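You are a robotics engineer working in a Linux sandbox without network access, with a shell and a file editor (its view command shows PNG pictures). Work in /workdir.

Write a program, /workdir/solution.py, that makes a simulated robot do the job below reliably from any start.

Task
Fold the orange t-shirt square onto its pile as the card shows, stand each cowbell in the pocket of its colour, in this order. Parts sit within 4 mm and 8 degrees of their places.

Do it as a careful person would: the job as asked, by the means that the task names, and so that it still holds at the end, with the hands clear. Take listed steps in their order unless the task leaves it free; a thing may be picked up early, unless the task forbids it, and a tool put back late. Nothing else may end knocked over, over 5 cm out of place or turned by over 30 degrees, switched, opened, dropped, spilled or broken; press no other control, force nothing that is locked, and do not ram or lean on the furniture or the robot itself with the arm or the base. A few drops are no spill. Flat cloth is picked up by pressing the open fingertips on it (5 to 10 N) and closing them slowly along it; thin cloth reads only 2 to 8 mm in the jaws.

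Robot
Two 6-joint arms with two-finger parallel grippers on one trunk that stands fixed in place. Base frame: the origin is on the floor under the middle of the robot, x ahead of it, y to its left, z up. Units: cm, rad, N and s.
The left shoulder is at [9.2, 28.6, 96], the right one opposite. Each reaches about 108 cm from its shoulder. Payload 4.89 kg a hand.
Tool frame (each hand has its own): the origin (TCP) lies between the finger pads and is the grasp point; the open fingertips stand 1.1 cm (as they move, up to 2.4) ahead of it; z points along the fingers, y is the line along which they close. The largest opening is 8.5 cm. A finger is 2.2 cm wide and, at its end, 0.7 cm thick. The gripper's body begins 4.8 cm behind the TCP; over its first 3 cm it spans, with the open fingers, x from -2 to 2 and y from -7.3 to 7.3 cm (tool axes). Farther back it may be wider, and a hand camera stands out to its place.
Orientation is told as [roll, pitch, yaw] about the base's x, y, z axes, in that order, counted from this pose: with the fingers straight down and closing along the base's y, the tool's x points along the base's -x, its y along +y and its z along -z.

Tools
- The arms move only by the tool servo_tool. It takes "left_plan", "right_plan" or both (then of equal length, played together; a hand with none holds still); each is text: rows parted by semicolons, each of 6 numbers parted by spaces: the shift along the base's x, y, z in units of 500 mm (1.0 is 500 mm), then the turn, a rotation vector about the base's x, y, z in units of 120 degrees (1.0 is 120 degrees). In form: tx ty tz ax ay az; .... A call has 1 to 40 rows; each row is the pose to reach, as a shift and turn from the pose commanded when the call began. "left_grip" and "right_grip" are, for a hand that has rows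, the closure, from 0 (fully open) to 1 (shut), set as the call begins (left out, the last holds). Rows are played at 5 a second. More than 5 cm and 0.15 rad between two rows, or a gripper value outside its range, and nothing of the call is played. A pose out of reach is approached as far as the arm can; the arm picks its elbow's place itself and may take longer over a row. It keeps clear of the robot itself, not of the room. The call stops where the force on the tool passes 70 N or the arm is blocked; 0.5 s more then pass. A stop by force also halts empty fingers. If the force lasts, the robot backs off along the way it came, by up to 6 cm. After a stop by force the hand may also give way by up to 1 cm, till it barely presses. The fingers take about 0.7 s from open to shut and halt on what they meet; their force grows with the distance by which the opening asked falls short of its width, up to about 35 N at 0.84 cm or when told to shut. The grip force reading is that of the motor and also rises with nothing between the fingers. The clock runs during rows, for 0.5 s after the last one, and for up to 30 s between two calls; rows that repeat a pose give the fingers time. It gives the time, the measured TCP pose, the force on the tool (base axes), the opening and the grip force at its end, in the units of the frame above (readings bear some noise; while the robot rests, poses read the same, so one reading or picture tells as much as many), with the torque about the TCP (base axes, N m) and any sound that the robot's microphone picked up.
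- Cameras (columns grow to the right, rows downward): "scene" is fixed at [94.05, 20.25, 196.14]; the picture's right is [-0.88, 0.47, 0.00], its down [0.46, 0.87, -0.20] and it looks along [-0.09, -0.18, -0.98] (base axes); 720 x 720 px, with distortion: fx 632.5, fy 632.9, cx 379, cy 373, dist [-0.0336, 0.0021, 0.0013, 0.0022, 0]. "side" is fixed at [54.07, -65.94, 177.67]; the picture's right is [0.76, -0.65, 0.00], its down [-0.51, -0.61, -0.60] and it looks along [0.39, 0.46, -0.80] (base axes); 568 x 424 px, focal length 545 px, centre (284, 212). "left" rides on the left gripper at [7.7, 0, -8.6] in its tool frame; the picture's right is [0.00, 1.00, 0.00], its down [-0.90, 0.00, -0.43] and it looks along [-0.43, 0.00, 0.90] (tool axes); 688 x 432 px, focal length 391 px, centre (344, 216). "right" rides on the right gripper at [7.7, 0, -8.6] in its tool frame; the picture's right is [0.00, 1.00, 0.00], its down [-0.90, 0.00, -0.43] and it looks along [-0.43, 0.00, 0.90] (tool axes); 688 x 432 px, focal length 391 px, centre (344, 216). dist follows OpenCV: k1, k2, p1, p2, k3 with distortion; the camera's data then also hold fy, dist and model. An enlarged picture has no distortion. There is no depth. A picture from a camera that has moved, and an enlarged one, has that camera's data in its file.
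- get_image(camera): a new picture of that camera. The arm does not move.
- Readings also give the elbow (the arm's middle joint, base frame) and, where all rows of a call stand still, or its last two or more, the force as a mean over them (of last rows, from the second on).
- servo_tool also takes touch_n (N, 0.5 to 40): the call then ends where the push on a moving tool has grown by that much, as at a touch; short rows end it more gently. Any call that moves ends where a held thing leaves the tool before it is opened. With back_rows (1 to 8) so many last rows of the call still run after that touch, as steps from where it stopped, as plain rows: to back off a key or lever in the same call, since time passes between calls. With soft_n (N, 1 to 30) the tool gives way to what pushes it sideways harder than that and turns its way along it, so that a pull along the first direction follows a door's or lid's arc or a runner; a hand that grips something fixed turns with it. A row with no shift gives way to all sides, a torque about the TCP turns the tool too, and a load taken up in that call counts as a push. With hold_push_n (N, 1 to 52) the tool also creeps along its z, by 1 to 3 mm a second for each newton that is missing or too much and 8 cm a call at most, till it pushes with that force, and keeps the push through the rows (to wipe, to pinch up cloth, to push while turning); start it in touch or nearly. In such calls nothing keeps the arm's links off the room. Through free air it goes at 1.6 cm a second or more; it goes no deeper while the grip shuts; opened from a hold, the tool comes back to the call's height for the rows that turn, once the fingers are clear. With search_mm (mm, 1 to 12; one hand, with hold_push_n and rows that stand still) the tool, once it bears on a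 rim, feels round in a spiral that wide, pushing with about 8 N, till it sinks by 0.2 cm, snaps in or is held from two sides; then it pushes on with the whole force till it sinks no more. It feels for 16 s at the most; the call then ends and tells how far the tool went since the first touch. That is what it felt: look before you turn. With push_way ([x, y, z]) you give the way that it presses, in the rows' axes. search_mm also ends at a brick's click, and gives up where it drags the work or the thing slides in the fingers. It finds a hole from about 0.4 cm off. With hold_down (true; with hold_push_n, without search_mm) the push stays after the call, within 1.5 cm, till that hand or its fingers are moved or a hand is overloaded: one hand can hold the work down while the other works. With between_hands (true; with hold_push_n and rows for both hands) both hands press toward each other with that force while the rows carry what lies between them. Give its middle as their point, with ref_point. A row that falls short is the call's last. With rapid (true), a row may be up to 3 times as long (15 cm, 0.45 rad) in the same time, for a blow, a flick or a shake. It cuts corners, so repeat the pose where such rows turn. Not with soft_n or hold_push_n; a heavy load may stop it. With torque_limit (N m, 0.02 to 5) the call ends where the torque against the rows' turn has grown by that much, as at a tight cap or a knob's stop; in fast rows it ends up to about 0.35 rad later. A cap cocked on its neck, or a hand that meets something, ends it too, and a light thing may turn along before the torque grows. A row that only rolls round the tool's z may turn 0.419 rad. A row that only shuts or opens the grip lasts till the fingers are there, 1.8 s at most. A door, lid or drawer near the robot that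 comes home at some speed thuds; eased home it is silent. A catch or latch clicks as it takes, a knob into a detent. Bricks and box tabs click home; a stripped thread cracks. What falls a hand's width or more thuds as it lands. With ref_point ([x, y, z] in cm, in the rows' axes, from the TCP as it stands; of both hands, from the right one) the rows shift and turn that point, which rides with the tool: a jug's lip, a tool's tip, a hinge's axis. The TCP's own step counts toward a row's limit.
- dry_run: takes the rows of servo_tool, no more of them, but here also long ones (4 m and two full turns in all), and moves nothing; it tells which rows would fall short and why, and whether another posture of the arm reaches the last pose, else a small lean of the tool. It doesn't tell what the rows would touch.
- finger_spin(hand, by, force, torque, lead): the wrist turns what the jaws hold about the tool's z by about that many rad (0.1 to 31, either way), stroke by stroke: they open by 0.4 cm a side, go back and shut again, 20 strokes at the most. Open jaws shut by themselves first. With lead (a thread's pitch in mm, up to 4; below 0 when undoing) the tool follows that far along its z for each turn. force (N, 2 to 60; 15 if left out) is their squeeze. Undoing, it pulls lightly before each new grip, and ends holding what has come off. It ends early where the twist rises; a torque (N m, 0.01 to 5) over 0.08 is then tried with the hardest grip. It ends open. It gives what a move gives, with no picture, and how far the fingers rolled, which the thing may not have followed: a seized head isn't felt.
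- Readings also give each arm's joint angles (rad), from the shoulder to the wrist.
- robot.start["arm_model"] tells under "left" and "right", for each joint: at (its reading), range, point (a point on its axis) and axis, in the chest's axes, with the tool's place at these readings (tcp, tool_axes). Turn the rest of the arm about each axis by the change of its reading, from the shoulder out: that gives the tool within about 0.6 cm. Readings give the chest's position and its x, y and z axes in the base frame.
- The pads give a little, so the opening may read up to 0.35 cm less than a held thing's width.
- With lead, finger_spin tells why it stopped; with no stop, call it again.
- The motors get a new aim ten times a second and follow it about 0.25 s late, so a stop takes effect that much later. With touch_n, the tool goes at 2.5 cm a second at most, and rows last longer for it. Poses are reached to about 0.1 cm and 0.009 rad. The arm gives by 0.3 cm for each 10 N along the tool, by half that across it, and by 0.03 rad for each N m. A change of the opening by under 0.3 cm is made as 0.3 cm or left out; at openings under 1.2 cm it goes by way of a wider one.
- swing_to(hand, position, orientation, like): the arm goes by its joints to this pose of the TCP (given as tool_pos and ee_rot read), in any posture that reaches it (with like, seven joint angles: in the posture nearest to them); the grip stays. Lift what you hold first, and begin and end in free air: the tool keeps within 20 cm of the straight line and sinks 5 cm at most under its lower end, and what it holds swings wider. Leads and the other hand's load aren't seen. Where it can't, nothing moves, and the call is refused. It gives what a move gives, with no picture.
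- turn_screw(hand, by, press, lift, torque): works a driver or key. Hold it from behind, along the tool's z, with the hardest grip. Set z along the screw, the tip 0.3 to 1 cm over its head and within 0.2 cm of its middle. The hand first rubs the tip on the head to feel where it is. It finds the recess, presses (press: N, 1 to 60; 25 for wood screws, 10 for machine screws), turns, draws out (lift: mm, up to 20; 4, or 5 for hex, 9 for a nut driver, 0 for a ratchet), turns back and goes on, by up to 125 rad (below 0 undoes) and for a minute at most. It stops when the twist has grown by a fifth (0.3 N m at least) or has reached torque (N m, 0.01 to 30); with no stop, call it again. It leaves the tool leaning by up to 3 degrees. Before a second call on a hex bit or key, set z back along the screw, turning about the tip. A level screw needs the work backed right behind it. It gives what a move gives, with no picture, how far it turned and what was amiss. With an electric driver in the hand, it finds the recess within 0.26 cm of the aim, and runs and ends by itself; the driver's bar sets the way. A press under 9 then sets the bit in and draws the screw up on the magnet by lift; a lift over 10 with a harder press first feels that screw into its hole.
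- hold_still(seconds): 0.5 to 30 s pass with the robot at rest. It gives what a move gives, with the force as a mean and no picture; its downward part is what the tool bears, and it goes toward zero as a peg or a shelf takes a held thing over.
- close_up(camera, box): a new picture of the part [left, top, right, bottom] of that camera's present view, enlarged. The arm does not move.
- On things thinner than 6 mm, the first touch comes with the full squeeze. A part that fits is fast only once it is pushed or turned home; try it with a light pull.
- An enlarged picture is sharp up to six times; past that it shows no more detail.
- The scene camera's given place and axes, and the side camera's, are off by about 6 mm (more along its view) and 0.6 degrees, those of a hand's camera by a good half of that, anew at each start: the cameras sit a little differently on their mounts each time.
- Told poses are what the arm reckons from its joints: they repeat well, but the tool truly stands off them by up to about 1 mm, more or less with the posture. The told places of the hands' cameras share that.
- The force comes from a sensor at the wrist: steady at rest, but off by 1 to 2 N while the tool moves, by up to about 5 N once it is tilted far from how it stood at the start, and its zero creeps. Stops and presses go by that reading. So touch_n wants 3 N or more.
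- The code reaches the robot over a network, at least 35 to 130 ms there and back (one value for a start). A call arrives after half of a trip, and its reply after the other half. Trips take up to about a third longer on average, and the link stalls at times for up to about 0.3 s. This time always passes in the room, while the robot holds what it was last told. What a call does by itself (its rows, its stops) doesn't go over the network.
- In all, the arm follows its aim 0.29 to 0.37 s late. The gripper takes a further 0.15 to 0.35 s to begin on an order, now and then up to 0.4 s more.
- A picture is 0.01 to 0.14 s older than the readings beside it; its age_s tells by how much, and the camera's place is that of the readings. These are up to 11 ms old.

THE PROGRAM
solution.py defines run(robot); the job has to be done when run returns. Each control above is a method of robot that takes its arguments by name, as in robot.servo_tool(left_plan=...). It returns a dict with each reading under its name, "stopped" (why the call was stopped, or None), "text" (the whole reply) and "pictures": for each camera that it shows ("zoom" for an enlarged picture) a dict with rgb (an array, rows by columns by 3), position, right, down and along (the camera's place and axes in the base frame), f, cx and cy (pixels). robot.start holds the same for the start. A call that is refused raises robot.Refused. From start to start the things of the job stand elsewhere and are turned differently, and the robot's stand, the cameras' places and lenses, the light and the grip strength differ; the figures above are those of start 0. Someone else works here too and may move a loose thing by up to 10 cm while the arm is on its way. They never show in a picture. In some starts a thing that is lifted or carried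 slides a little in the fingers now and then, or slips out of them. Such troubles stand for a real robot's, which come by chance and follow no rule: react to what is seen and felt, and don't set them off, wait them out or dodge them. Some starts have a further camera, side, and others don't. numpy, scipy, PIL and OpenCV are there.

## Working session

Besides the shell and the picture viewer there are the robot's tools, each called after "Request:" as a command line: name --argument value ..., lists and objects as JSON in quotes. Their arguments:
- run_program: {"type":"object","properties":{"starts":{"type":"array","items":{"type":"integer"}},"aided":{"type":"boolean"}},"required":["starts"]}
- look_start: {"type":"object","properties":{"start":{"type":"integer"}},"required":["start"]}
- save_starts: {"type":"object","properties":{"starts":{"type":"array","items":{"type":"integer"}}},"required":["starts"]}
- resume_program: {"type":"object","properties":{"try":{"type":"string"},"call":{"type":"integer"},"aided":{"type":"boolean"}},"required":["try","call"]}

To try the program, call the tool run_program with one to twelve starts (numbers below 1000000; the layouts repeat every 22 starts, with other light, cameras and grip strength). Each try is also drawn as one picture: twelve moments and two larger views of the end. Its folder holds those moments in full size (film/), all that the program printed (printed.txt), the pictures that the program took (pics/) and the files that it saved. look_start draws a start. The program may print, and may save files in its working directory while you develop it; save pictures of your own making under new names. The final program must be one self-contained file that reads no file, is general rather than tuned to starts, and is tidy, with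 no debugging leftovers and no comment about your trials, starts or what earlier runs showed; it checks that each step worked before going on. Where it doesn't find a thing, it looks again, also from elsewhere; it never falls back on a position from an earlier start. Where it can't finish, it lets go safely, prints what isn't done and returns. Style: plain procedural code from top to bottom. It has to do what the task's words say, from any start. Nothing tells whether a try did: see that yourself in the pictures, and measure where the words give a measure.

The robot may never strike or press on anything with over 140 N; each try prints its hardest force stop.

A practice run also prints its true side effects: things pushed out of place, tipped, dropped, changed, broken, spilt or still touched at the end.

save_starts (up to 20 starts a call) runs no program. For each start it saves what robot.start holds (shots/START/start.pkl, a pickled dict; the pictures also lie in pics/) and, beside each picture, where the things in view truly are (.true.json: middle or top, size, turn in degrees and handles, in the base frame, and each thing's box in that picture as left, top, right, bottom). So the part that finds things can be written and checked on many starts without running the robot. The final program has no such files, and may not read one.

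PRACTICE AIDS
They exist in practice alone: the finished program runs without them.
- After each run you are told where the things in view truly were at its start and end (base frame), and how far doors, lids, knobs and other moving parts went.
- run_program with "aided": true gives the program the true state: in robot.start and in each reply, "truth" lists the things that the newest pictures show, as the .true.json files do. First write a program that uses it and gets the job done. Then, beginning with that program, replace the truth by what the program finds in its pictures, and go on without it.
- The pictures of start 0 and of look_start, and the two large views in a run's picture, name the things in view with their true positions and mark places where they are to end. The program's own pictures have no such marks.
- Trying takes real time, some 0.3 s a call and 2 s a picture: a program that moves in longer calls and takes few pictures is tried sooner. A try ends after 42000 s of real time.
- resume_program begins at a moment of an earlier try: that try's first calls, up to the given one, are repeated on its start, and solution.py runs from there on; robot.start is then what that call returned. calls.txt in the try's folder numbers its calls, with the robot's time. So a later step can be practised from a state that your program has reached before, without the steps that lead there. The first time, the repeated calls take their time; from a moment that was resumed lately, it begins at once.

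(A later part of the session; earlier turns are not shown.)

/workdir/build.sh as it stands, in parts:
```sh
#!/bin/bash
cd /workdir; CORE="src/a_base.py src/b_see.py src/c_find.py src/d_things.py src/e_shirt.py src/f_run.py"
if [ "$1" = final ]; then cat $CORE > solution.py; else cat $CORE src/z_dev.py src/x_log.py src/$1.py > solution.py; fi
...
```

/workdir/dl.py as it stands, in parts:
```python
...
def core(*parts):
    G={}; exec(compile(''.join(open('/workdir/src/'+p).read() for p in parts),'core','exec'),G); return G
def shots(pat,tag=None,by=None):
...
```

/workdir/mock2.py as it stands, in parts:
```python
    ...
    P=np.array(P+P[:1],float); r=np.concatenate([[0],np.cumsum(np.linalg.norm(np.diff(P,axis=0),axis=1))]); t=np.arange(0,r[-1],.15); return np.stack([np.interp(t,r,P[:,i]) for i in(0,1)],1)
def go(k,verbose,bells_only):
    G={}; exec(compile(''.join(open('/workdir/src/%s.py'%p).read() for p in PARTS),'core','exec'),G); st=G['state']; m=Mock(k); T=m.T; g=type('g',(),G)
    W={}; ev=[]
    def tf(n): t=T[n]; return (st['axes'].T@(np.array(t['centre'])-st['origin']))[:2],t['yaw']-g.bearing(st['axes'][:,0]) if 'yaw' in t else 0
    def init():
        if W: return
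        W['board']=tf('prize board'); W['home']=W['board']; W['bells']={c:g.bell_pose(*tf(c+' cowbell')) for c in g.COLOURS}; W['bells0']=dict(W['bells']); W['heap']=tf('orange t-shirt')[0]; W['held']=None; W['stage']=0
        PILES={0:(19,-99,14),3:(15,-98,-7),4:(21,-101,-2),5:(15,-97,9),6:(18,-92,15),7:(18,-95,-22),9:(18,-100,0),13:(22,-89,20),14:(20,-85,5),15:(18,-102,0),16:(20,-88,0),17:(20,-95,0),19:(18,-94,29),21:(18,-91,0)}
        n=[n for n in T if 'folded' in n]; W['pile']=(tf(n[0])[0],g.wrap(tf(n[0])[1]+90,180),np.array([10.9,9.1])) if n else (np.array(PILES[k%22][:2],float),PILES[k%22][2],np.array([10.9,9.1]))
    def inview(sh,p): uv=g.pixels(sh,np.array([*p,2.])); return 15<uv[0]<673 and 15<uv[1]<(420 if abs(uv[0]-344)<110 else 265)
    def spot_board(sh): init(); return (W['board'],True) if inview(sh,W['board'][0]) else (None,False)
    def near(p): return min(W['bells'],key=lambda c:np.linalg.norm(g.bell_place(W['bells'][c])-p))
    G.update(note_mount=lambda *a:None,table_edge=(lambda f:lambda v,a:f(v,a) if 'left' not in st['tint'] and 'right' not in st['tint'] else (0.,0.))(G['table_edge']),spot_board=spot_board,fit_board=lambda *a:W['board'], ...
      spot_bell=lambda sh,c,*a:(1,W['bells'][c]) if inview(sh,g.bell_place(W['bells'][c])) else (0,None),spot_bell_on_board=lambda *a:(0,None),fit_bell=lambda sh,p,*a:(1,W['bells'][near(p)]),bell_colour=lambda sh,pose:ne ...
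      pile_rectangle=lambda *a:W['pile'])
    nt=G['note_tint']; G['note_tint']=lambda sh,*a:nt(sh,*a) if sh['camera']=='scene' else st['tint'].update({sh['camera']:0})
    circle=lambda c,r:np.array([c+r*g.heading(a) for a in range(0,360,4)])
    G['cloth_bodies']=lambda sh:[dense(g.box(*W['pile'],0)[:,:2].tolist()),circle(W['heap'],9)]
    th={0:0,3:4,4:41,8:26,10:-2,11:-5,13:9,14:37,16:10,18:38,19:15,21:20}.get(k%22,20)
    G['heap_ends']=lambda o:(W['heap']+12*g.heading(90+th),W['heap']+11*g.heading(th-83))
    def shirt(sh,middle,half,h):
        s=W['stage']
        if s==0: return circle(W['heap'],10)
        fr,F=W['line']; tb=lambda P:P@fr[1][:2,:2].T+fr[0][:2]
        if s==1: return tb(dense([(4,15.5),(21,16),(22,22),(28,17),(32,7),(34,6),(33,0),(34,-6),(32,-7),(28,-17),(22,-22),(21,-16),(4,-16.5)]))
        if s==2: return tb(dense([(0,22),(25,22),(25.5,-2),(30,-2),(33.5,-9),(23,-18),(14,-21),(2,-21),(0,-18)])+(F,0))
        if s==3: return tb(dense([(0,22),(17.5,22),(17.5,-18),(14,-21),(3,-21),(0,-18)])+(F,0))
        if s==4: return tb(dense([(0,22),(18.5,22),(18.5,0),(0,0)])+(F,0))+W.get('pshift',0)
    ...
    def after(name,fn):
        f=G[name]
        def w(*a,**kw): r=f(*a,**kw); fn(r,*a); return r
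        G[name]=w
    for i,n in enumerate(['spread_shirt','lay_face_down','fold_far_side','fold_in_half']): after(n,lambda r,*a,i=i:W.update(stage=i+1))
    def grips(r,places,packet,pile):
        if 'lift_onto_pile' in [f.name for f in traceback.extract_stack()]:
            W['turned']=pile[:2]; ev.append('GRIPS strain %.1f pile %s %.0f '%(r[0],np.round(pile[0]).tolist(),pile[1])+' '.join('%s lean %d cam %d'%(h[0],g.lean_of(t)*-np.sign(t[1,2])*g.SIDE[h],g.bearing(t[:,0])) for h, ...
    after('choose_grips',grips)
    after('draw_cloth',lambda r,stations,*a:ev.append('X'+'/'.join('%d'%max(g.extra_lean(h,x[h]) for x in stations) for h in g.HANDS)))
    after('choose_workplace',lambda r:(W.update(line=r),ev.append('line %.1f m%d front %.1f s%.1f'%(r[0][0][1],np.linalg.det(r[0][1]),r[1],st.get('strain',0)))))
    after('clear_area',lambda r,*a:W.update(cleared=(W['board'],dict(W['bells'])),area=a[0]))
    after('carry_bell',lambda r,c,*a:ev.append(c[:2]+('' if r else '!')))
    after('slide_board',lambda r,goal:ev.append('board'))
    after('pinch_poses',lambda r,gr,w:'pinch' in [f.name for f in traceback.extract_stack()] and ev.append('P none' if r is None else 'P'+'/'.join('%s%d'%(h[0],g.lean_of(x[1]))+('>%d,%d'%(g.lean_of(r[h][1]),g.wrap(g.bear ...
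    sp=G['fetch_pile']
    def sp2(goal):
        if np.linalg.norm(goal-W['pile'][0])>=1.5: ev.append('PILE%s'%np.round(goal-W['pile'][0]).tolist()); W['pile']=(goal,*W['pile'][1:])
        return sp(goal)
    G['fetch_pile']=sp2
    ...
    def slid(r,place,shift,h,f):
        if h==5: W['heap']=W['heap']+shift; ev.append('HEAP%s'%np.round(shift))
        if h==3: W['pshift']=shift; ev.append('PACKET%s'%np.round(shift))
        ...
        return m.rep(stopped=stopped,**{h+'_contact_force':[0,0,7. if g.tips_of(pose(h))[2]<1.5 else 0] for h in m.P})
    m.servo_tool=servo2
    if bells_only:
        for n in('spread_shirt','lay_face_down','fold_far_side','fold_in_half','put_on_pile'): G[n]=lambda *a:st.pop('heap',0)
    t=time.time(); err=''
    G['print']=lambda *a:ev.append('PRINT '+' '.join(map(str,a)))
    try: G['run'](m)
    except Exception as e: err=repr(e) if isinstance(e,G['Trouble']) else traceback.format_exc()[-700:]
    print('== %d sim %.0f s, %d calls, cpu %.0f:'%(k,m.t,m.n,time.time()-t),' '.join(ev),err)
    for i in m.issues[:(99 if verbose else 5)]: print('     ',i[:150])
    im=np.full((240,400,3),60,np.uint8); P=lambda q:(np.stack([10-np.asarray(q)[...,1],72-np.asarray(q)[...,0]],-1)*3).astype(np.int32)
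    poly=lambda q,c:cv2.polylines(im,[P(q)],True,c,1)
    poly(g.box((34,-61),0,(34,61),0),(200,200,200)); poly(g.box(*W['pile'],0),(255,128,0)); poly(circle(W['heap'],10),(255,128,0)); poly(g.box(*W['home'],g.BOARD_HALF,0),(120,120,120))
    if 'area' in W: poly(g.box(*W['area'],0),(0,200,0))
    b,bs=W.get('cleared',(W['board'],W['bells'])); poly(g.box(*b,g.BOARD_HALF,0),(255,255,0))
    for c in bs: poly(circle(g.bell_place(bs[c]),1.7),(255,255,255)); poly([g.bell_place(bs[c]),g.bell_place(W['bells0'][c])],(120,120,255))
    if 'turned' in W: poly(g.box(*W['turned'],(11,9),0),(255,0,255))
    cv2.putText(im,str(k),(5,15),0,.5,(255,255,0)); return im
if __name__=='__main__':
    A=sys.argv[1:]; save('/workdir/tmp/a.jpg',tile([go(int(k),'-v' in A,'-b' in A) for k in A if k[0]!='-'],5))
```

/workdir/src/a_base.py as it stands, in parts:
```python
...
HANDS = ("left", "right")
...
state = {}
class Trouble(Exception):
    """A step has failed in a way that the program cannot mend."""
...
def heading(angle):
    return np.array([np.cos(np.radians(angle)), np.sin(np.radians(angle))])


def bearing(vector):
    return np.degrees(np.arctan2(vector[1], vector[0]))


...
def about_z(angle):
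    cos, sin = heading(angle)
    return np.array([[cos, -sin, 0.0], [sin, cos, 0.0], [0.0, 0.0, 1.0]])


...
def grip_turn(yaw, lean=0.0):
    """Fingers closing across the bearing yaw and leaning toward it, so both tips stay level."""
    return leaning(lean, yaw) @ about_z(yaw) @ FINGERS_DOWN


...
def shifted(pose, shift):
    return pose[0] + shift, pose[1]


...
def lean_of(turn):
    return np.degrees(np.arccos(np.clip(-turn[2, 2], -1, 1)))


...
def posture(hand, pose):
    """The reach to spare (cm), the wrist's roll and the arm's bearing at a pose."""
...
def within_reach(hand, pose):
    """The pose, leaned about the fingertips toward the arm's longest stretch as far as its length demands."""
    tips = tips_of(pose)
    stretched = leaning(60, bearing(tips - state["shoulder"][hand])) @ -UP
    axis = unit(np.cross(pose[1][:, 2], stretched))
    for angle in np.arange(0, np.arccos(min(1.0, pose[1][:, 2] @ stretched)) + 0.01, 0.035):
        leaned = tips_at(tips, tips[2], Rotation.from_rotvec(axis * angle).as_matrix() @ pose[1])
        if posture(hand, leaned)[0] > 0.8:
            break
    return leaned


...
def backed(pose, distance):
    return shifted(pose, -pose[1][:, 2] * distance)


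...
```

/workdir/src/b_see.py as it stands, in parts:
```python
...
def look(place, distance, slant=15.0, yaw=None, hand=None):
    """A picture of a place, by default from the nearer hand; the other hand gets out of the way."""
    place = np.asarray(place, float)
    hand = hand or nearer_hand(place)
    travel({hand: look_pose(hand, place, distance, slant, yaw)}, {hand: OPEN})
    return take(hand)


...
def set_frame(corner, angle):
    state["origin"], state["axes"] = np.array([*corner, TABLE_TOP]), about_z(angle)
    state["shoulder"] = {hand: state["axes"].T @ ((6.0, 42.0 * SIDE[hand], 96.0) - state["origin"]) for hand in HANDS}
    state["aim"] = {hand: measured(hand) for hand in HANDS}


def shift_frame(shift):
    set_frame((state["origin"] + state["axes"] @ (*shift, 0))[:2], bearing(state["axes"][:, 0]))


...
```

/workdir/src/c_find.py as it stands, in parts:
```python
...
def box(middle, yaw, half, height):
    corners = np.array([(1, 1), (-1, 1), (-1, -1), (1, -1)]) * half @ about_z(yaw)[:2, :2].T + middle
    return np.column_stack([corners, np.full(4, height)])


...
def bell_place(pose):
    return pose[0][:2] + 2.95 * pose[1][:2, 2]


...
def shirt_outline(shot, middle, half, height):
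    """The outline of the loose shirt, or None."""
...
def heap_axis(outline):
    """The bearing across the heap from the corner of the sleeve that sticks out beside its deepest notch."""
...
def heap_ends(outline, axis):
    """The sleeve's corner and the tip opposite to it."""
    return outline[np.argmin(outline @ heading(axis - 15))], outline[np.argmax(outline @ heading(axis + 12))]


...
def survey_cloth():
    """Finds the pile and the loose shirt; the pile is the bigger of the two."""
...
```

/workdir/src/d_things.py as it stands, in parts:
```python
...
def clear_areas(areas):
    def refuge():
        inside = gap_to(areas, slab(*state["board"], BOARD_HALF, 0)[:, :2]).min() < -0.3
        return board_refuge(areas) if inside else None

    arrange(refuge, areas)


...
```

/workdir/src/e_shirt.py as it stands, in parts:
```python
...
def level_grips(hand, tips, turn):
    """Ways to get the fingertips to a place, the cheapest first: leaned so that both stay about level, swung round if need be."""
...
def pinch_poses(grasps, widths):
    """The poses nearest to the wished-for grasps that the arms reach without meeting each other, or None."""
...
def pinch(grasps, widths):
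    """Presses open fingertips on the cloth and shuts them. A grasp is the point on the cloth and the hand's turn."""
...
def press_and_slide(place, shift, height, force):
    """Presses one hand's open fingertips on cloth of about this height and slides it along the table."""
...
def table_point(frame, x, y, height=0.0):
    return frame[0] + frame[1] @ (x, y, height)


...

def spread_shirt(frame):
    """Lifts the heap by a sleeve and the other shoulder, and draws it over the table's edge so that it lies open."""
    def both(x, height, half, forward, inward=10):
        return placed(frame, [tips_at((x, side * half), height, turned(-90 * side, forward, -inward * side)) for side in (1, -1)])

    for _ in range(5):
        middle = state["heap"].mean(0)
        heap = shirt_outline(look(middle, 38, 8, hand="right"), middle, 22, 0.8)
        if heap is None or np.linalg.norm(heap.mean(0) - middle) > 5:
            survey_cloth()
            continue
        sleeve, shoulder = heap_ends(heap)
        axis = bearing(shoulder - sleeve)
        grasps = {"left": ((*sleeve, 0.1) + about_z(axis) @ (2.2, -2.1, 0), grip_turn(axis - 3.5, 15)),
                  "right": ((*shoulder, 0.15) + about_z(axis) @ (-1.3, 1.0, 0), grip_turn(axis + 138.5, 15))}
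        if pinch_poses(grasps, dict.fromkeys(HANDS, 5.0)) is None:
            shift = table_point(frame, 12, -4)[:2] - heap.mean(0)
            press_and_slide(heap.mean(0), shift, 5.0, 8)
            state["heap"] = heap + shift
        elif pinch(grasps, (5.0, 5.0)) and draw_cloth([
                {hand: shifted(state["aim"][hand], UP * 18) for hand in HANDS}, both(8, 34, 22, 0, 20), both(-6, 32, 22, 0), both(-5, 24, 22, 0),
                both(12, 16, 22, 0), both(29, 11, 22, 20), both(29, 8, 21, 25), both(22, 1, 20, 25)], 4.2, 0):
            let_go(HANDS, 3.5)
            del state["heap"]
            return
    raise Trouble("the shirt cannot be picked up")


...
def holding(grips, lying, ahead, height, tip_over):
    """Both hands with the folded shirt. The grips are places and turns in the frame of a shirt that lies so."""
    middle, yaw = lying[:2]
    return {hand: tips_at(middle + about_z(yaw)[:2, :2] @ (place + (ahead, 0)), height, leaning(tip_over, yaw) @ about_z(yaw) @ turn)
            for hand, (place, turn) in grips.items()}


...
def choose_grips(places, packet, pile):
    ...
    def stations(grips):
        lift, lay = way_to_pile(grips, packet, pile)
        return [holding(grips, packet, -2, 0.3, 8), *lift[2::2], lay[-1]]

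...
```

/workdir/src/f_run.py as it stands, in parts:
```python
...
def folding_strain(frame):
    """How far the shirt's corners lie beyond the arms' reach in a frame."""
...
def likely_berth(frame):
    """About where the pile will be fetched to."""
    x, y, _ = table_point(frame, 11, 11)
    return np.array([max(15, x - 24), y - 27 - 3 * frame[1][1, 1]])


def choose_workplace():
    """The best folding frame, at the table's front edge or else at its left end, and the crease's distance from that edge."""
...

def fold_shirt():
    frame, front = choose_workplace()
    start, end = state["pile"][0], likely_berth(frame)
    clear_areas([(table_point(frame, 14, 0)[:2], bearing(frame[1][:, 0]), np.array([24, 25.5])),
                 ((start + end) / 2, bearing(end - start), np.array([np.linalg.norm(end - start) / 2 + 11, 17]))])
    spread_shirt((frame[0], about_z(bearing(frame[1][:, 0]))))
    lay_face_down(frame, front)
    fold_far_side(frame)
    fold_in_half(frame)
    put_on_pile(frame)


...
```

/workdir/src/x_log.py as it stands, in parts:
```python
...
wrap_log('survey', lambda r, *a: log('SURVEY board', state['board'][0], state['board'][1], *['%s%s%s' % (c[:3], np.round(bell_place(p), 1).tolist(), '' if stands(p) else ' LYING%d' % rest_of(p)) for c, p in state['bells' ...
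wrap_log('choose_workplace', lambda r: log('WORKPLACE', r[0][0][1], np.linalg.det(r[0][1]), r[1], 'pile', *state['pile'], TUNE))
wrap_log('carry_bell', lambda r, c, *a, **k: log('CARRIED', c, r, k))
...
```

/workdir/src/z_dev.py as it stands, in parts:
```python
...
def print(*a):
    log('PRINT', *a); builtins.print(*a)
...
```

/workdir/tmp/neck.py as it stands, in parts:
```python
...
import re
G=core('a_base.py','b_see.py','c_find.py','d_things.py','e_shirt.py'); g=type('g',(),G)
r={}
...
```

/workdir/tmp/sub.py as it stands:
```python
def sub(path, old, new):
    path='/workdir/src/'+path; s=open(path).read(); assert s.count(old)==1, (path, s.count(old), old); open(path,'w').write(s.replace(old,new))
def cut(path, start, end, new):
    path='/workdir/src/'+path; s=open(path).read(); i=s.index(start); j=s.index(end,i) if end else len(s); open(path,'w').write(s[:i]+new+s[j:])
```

View /workdir/tmp/a.jpg

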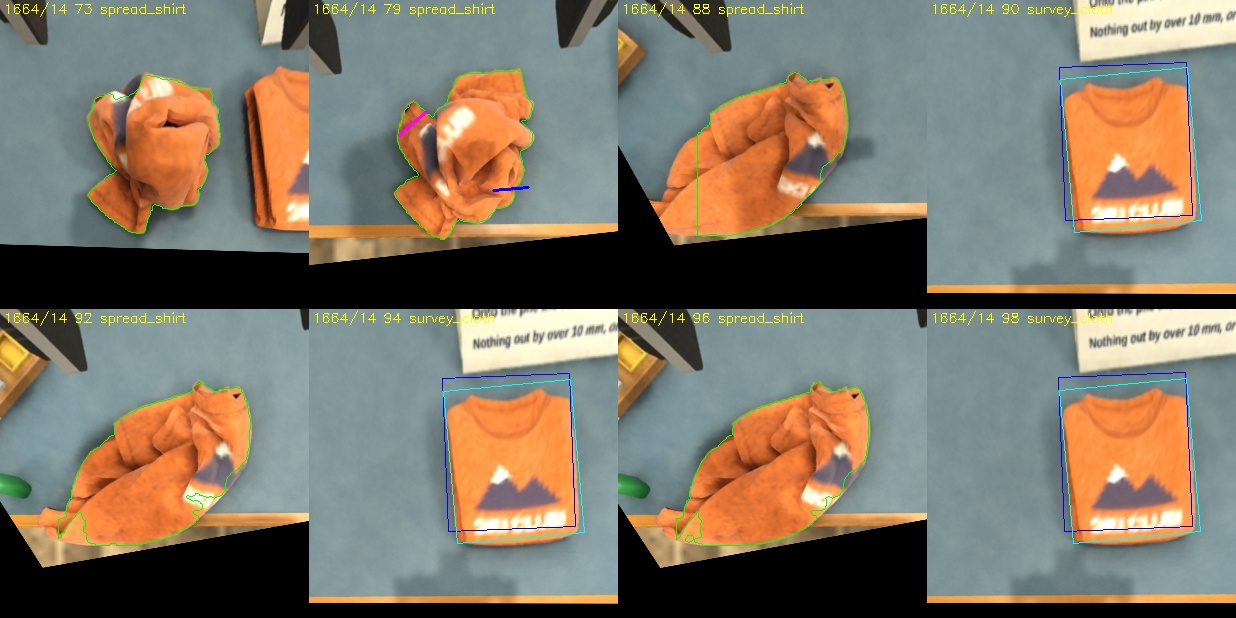

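```bash
cd /workdir; cat > tmp/ed.py <<'EOF'
from sub import *
cut('e_shirt.py','    for _ in range(5):\n        middle = state["heap"]','        elif pinch(grasps, (5.0, 5.0))','''    axis = None
    for _ in range(5):
        heap = see_heap()
        axis = heap_axis(heap) if axis is None else axis
        sleeve, shoulder = heap_ends(heap, axis)
        across = bearing(shoulder - sleeve)
        grasps = {"left": ((*sleeve, 0.1) + about_z(across) @ (2.2, -2.1, 0), grip_turn(across - 3.5, 15)),
                  "right": ((*shoulder, 0.15) + about_z(across) @ (-1.3, 1.0, 0), grip_turn(across + 138.5, 15))}
        if pinch_poses(grasps, dict.fromkeys(HANDS, 5.0)) is None:
            shift = table_point(frame, 12 - 12 * frame[1][1, 0], -4)[:2] - heap.mean(0)
            press_and_slide(heap.mean(0), shift, 5.0, 8)
            state["heap"] = heap + shift
''')
sub('e_shirt.py','def spread_shirt(frame):','''def see_heap():
    """The outline of the loose shirt, seen from right above it."""
    for _ in range(3):
        middle = state["heap"].mean(0)
        heap = shirt_outline(look(middle, 38, 8, hand="right"), middle, 25, 0.8)
        if heap is None:
            survey_cloth()
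            continue
        state["heap"] = heap
        if np.linalg.norm(heap.mean(0) - middle) < 6:
            return heap
    raise Trouble("the shirt cannot be found")


def spread_shirt(frame):''')
EOF
PYTHONPATH=tmp python3 tmp/ed.py; cat > tmp/h14.py <<'EOF'
from dl import *
G=core('a_base.py','b_see.py','c_find.py','d_things.py','e_shirt.py'); g=type('g',(),G); st=G['state']
S=[s for s in shots('019_start1664') if 'spread_shirt' in s['by'] and 'outline' in s]
s=S[0]; st.update(origin=s['origin'],axes=s['axes'],reply=s['reply']); g.set_frame(s['origin'][:2],g.bearing(s['axes'][:,0]))
axis=g.heap_axis(S[0]['outline']); print(axis,st['shoulder'])
for s in S[:2]:
    sl,sh=g.heap_ends(s['outline'],axis); a=g.bearing(sh-sl); print(sl,sh,a,s['outline'].mean(0))
    gr={"left": ((*sl, 0.1) + g.about_z(a) @ (2.2, -2.1, 0), g.grip_turn(a - 3.5, 15)),"right": ((*sh, 0.15) + g.about_z(a) @ (-1.3, 1.0, 0), g.grip_turn(a + 138.5, 15))}
    r=g.pinch_poses(gr,dict.fromkeys(g.HANDS,5.0)); print(None if r is None else {h:(p[0].round(1),g.lean_of(p[1]),g.bearing(p[1][:,1]),g.bearing(gr[h][1][:,1]),g.posture(h,p)) for h,p in r.items()},[len(g.level_grips(h,*gr[h])) for h in gr])
EOF
./py.sh tmp/h14.py
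```

```text
-54.0101211780032 {'left': array([-18.41874523,  -3.31735341,  22.        ]), 'right': array([-77.55598209, -62.97292497,  22.        ])}
[ 14.64189189 -54.84009009] [ 29.80855856 -72.17342342] -48.814074834290366 [ 21.24951333 -63.93808004]
None [40, 0]
[  6.33333333 -42.92989223] [ 24.         -60.92989223] -45.535458985564524 [ 12.89588282 -53.10764362]
{'left': (array([  6. , -45.6,   2.3]), np.float64(15.000000000000018), np.float64(40.964541014435476), np.float64(40.964541014435476), (np.float64(50.78395134432752), np.float64(-5.599591660491468), np.float64(-43.23965719368614))), 'right': (array([ 22.8, -59.9,   2.3]), np.float64(32.99999999999999), np.float64(122.96454101443547), np.float64(-177.03545898556453), (np.float64(2.208234067993672), np.float64(39.22396353928274), np.float64(-11.260213101710715)))} [40, 28]
```

```bash
cd /workdir; cat > tmp/ed.py <<'EOF'
from sub import *
sub('e_shirt.py','shift = table_point(frame, 12 - 12 * frame[1][1, 0], -4)[:2] - heap.mean(0)','shift = (max(12, frame[0][0] - 10), min(-24, frame[0][1] - 4)) - heap.mean(0)')
EOF
PYTHONPATH=tmp python3 tmp/ed.py
python3 - <<'EOF'
s=open('/workdir/mock2.py').read()
s=s.replace("spot_bell_on_board=lambda *a:(0,None),","").replace("bell_colour=lambda sh,pose:near(g.bell_place(pose))","shows_bell=lambda sh,pose,c:near(g.bell_place(pose))==c")
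s=s.replace("G['heap_ends']=lambda o:","G['heap_axis']=lambda o:0; G['heap_ends']=lambda o,a:").replace("after('clear_area',","after('clear_areas',")
s=s.replace("if 'area' in W: poly(g.box(*W['area'],0),(0,200,0))","[poly(g.box(*a,0),(0,200,0)) for a in W.get('area',[])]")
s=s.replace("'line %.1f m%d front %.1f s%.1f'%(r[0][0][1],np.linalg.det(r[0][1]),r[1],st.get('strain',0))","'line %.1f m%d front %.1f s%.1f'%(r[0][0].sum(),np.linalg.det(r[0][1]),r[1],g.folding_strain(r[0]))")
open('/workdir/mock2.py','w').write(s)
EOF
sed -i "s/log('WORKPLACE', r\[0\]\[0\]\[1\]/log('WORKPLACE', r[0][0]/" src/x_log.py; python3 mock2.py -v 16 14 3 13 0
```

```text
== 16 sim 485 s, 383 calls, cpu 15: line 44.0 m1 front 0.6 s4.2 si re gr bl board HEAP[20. 41.] Pl15/r15 X2/0 Pl32/r12 X20/0 X0/0 X6/0 Pl0>9,0/r0 X0/0 Pl38/r10>7,0 X0/0 PILE[11.0, 58.0] GRIPS strain 0.9 pile [31.0, -30.0] 0 l lean 23 cam 90 r lean 12 cam 90 Pl25/r15 X0/0 X0/0 PUSH[-11.0, -58.0] r37 board go si re gr bl 
      228 move_through:263<let_go:1382<lift_onto_pile:1767<put_on_pile:1797 ['clear -0.6 caps (3, 0)']
      230 move_through:263<travel:319<look:491<<lambda>:58 ['clear -0.6 caps (3, 0)']
== 14 sim 500 s, 425 calls, cpu 18: line -47.0 m-1 front -1.4 s9.0 go si re gr bl board HEAP[-8. 15.] Pl15/r15>32,-29 X0/26 Pr32/l12 X0/38 X0/4 X0/22 Pr0>29,-59/l0 X0/0 Pr38>5,4/l10>22,3 X0/0 PILE[-10.0, 4.0] GRIPS strain 2.9 pile [10.0, -80.0] 5 l lean 36 cam -90 r lean -9 cam -90 Pl37/r14 X0/4 X0/2 PUSH[10.0, -4.0] r37 board go si re gr bl 
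      186 move_through:263<draw_cloth:1388<w:40<lay_face_down:1565 ['right spare -2.6']
      188 move_through:263<draw_cloth:1388<w:40<lay_face_down:1570 ['right spare -2.6']
== 3 sim 474 s, 387 calls, cpu 12: line -34.1 m-1 front 2.6 s2.1 go si re bl board Pl15/r15>27,-30 X0/4 Pr32/l12 X0/10 X0/0 X0/0 Pr0/l0 X0/0 Pr38/l10>7,0 X16/0 PILE[-5.0, 30.0] GRIPS strain 1.6 pile [10.0, -68.0] -7 l lean 36 cam -90 r lean 0 cam -90 Pl37/r9 X2/0 X0/0 PUSH[5.0, -30.0] r37 board go si re gr bl 
== 13 sim 474 s, 389 calls, cpu 12: line -41.2 m-1 front 2.6 s2.1 go re gr bl board Pl15/r15>10,0 X0/6 Pr32/l12 X0/2 X0/0 X0/0 Pr0/l0 X0/0 Pr38/l10>7,0 X34/0 PILE[-10.0, 12.0] GRIPS strain 8.7 pile [12.0, -77.0] 20 l lean 36 cam 90 r lean 0 cam 90 Pl37/r9 X0/0 X24/0 PUSH[10.0, -12.0] r37 board go si re gr bl 
      139 move_through:263<draw_cloth:1388<w:40<spread_shirt:1530 ['left trunk 32']
== 0 sim 378 s, 324 calls, cpu 11: line -59.5 m1 front 2.6 s2.5 go re board Pl15/r15 X0/0 Pl32/r12 X12/4 X0/0 X2/0 Pl0/r0>9,0 X0/0 Pl38/r10>7,0 X0/2 PILE[-5.0, 14.0] GRIPS strain 1.0 pile [14.0, -85.0] 14 l lean 36 cam 90 r lean 0 cam 90 Pl37/r9 X0/0 X0/0 PUSH[5.0, -14.0] r38 board go si re gr bl 
```

View /workdir/tmp/a.jpg

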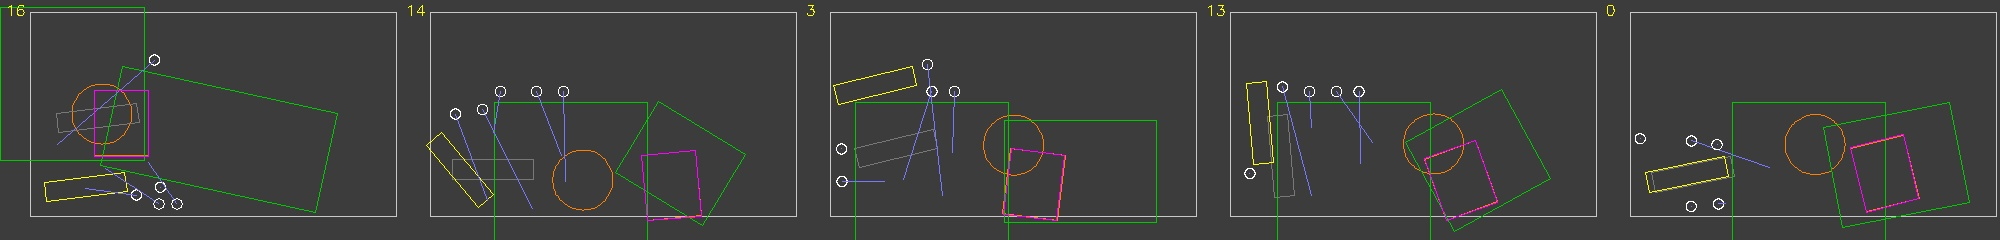

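```bash
cd /workdir; cat > tmp/ed.py <<'EOF'
from sub import *
cut('f_run.py','def fold_shirt','    lay_face_down','''def lane(start, end, half_width):
    """The area that a thing sweeps when it is slid."""
    return (start + end) / 2, bearing(end - start), np.array([np.linalg.norm(end - start) / 2 + 12, half_width])


def fold_shirt():
    frame, front = choose_workplace()
    inward, handy = bearing(frame[1][:, 0]), np.array([max(12, frame[0][0] - 10), min(-24, frame[0][1] - 4)])
    clear_areas([(table_point(frame, 14, 0)[:2], inward, np.array([24, 25.5])),
                 lane(state["heap"].mean(0), handy, 14), lane(state["pile"][0], likely_berth(frame), 16)])
    spread_shirt((frame[0], about_z(inward)), handy)
''')
sub('e_shirt.py','shift = (max(12, frame[0][0] - 10), min(-24, frame[0][1] - 4)) - heap.mean(0)','shift = handy - heap.mean(0)')
sub('e_shirt.py','''def spread_shirt(frame):
    """Lifts the heap by a sleeve and the other shoulder, and draws it over the table's edge so that it lies open."""''','''def spread_shirt(frame, handy):
    """Lifts the heap by a sleeve and the other shoulder, and draws it over the table's edge so that it lies open.

    A heap that lies beyond an arm's reach is first slid to the handy place.
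    """''')
sub('a_base.py','''    """The pose, leaned about the fingertips toward the arm's longest stretch as far as its length demands."""''','''    """The pose, leaned about the fingertips toward the arm's longest stretch as far as its length demands, and then drawn in."""''')
sub('a_base.py','''        if posture(hand, leaned)[0] > 0.8:
            break
    return leaned
''','''        spare = posture(hand, leaned)[0]
        if spare > 0.8:
            return leaned
    return shifted(leaned, 1.1 * (spare - 0.8) * np.append(heading(bearing(stretched)), 0))
''')
sub('e_shirt.py','''        return [holding(grips, packet, -2, 0.3, 8), *lift[2::2], lay[-1]]''','''        return [holding(grips, packet, -2, 0.3, 8), *lift[2::2], lay[-1], {hand: backed(pose, 4) for hand, pose in lay[-1].items()}]''')
EOF
PYTHONPATH=tmp python3 tmp/ed.py
python3 - <<'EOF'
s=open('/workdir/mock2.py').read()
s=s.replace("def go(k,verbose,bells_only):","def go(k,verbose,bells_only):\n    name=k; k,*SH=[int(x) for x in k.split(',')]")
s=s.replace("    nt=G['note_tint']","    ft=G['find_table']\n    def ft2(p):\n        r=ft(p); init()\n        if SH: g.shift_frame(SH[:2])\n        if SH[2:]: g.set_frame(st['origin'][:2],g.bearing(st['axes'][:,0])+SH[2])\n        return r\n    G['find_table']=ft2\n    nt=G['note_tint']")
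s=s.replace("print('== %d sim","print('== %s sim").replace("%(k,m.t,m.n","%(name,m.t,m.n").replace("go(int(k),","go(k,").replace("str(k),(5,15)","name,(5,15)")
open('/workdir/mock2.py','w').write(s)
EOF
python3 mock2.py 16 14 16,10,5 16,20,10 16,30,15 16,20,25 16,35,25 3,-10,-10 3,-20,-10 16,-8,-5 | cut -c1-420
```

```text
== 16 sim 528 s, 429 calls, cpu 20: line 44.0 m1 front 0.6 s4.2 go si re gr bl board HEAP[20. 41.] Pl15/r15 X2/0 Pl32/r12 X20/0 X0/0 X6/0 Pl0>9,0/r0 X0/0 Pl38/r10>7,0 X0/0 PILE[10.0, 50.0] GRIPS strain 4.3 pile [30.0, -38.0] 0 l lean 36 cam 90 r lean 0 cam 90 Pl37/r9 X0/0 X6/0 PUSH[-10.0, -50.0] r37 board go si re gr bl 
      262 move_through:264<let_go:1383<lift_onto_pile:1771<put_on_pile:1801 ['clear 1.6 caps (5, 0)']
      264 move_through:264<travel:320<look:492<<lambda>:66 ['clear 1.2 caps (5, 0)']
== 14 sim 500 s, 425 calls, cpu 15: line -47.0 m-1 front -1.4 s9.0 go si re gr bl board HEAP[-8. 15.] Pl15/r15>32,-29 X0/26 Pr32/l12 X0/38 X0/4 X0/22 Pr0>29,-59/l0 X0/0 Pr38>5,4/l10>22,3 X0/0 PILE[-10.0, 4.0] GRIPS strain 2.9 pile [10.0, -80.0] 5 l lean 36 cam -90 r lean -9 cam -90 Pl37/r14 X0/4 X0/2 PUSH[10.0, -4.0] r37 board go si re gr bl 
== 16,10,5 sim 552 s, 443 calls, cpu 14: line 37.0 m1 front 1.5 s2.2 go si re gr bl board HEAP[13. 41.] Pl15/r15 X0/0 Pl32/r12 X12/0 X0/0 X0/0 Pl0/r0 X0/0 Pl38/r10>7,0 X0/0 PILE[4.0, 49.0] GRIPS strain 0.9 pile [24.0, -39.0] 0 l lean 36 cam 90 r lean 0 cam 90 Pl37/r9 X0/0 X0/0 PUSH[-3.0, -49.0] r37 board go si re gr bl 
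      268 move_through:264<let_go:1383<lift_onto_pile:1771<put_on_pile:1801 ['clear 1.7 caps (5, 0)']
      270 move_through:264<travel:320<look:492<<lambda>:66 ['clear 1.7 caps (5, 0)']
== 16,20,10 sim 554 s, 434 calls, cpu 21: line 39.0 m1 front 2.6 s2.2 go si re gr bl board HEAP[15. 41.] Pl15/r15 X0/0 Pl32/r12 X10/0 X0/0 X0/0 Pl0/r0 X0/0 Pl38/r10>7,0 X0/16 PILE[4.0, 42.0] GRIPS strain 0.6 pile [24.0, -46.0] 0 l lean 23 cam 90 r lean 0 cam -90 Pl25/r9 X0/0 X0/0 PUSH[-4.0, -42.0] r37 board go si re gr bl 
== 16,30,15 sim 503 s, 411 calls, cpu 17: line 36.0 m1 front 2.6 s14.3 go si re gr bl board HEAP[12. 41.] Pl15/r15 X0/0 Pl32/r12>20,0 X8/2 X0/0 X0/0 Pl0/r0 X0/0 Pl38/r10>7,0 X0/50 PILE[2.0, 35.0] GRIPS strain 2.1 pile [22.0, -53.0] 0 l lean 36 cam -90 r lean -9 cam -90 Pl37/r14 X0/2 X0/0 PUSH[-2.0, -35.0] r37 board go si re gr bl 
== 16,20,25 sim 540 s, 425 calls, cpu 18: line -29.4 m-1 front 2.6 s2.1 go si re gr bl board Pl15>21,0/r15 X4/0 Pr32/l12 X0/0 X0/0 X0/0 Pr0/l0 X0/0 Pr38/l10>7,0 X34/0 PILE[-11.0, 26.0] GRIPS strain 4.9 pile [9.0, -62.0] 0 l lean 36 cam 90 r lean 0 cam 90 Pl37/r9 X0/0 X4/0 PUSH[11.0, -26.0] r37 board go si re gr bl 
      164 move_through:264<draw_cloth:1389<w:48<spread_shirt:1534 ['left trunk 24']
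      181 move_through:264<draw_cloth:1389<w:48<lay_face_down:1574 ['left trunk 28', 'right q6 3.07', 'clear -4.3 caps (4, 0)']
      183 move_through:264<draw_cloth:1389<w:48<lay_face_down:1574 ['left trunk 28', 'right q6 3.05', 'clear -4.0 caps (4, 0)']
      185 move_through:264<draw_cloth:1389<w:48<fold_over:1410 ['left trunk 28', 'right q6 3.12', 'clear -4.1 caps (4, 0)']
      187 move_through:264<draw_cloth:1389<w:48<fold_over:1410 ['left trunk 28', 'right q6 3.05', 'clear -3.8 caps (4, 0)']
== 16,35,25 sim 499 s, 415 calls, cpu 19: line -29.9 m-1 front 2.6 s2.1 go si re gr bl board Pl15>21,0/r15 X0/2 Pr32/l12 X0/0 X0/0 X0/0 Pr0/l0 X0/0 Pr38/l10>7,0 X36/0 PILE[-9.0, 22.0] GRIPS strain 1.2 pile [11.0, -66.0] 0 l lean 36 cam 90 r lean 0 cam -90 Pl37/r9 X0/0 X0/0 PUSH[9.0, -22.0] r37 board go si re gr bl 
      161 move_through:264<draw_cloth:1389<w:48<spread_shirt:1534 ['left trunk 30']
      178 move_through:264<draw_cloth:1389<w:48<lay_face_down:1574 ['clear 0.6 caps (5, 0)']
      180 move_through:264<draw_cloth:1389<w:48<fold_over:1410 ['clear 2.1 caps (5, 0)']
== 3,-10,-10 sim 528 s, 424 calls, cpu 19: line -29.1 m-1 front 2.6 s9.7 go si re gr bl board Pl15>21,0/r15>21,-30 X4/4 Pr32/l12 X0/0 X0/0 X0/0 Pr0/l0 X0/0 Pr38/l10>7,0 X44/0 PILE[-5.0, 35.0] GRIPS strain 4.3 pile [10.0, -63.0] -7 l lean 36 cam -90 r lean 0 cam -90 Pl37/r9 X6/0 X4/0 PUSH[5.0, -35.0] r37 board go si re gr bl 
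      181 move_through:264<draw_cloth:1389<w:48<lay_face_down:1574 ['clear -0.2 caps (5, 0)']
      183 move_through:264<draw_cloth:1389<w:48<fold_over:1410 ['clear 1.1 caps (5, 0)']
      227 move_through:264<press_and_slide:1426<w:48<fetch_pile:1649 ['right low 0.8']
      229 move_through:264<press_and_slide:1429<w:48<fetch_pile:1649 ['right low 0.8']
== 3,-20,-10 sim 541 s, 428 calls, cpu 15: line 36.0 m1 front 2.6 s3.1 go si re gr bl board Pl15>21,0/r15 X2/0 Pl32/r12 X0/0 X0/0 X0/0 Pl0/r0 X0/0 Pl38/r10>7,0 X0/38 PILE[5.0, 42.0] GRIPS strain 0.6 pile [20.0, -56.0] -7 l lean 23 cam 90 r lean 0 cam -90 Pl25/r9 X0/0 X0/0 PUSH[-5.0, -42.0] r37 board go si re gr bl 
      041 move_through:264<carry_bell:1063<w:48<set_aside:1130 ['right trunk 33']
      043 move_through:264<lower_bell:1033<carry_bell:1065<w:48 ['right trunk 33']
      045 move_through:264<lower_bell:1034<carry_bell:1065<w:48 ['right trunk 33']
      047 set_fingers:272<let_go_of_bell:998<carry_bell:1075<w:48 ['right trunk 33']
      049 move_through:264<let_go_of_bell:999<carry_bell:1075<w:48 ['right trunk 33']
== 16,-8,-5 sim 511 s, 403 calls, cpu 14: line 44.0 m1 front -0.4 s6.6 go si re gr bl board HEAP[20. 41.] Pl15/r15 X10/0 Pl32/r12 X26/0 X2/0 X12/0 Pl0>29,-30/r0 X0/0 Pl38/r10>7,0 X0/0 PILE[10.0, 51.0] GRIPS strain 21.0 pile [30.0, -37.0] 0 l lean 36 cam 90 r lean 0 cam 90 Pl37/r9 X6/0 X36/0 PUSH[-10.0, -51.0] r37 board go si re gr bl 
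```

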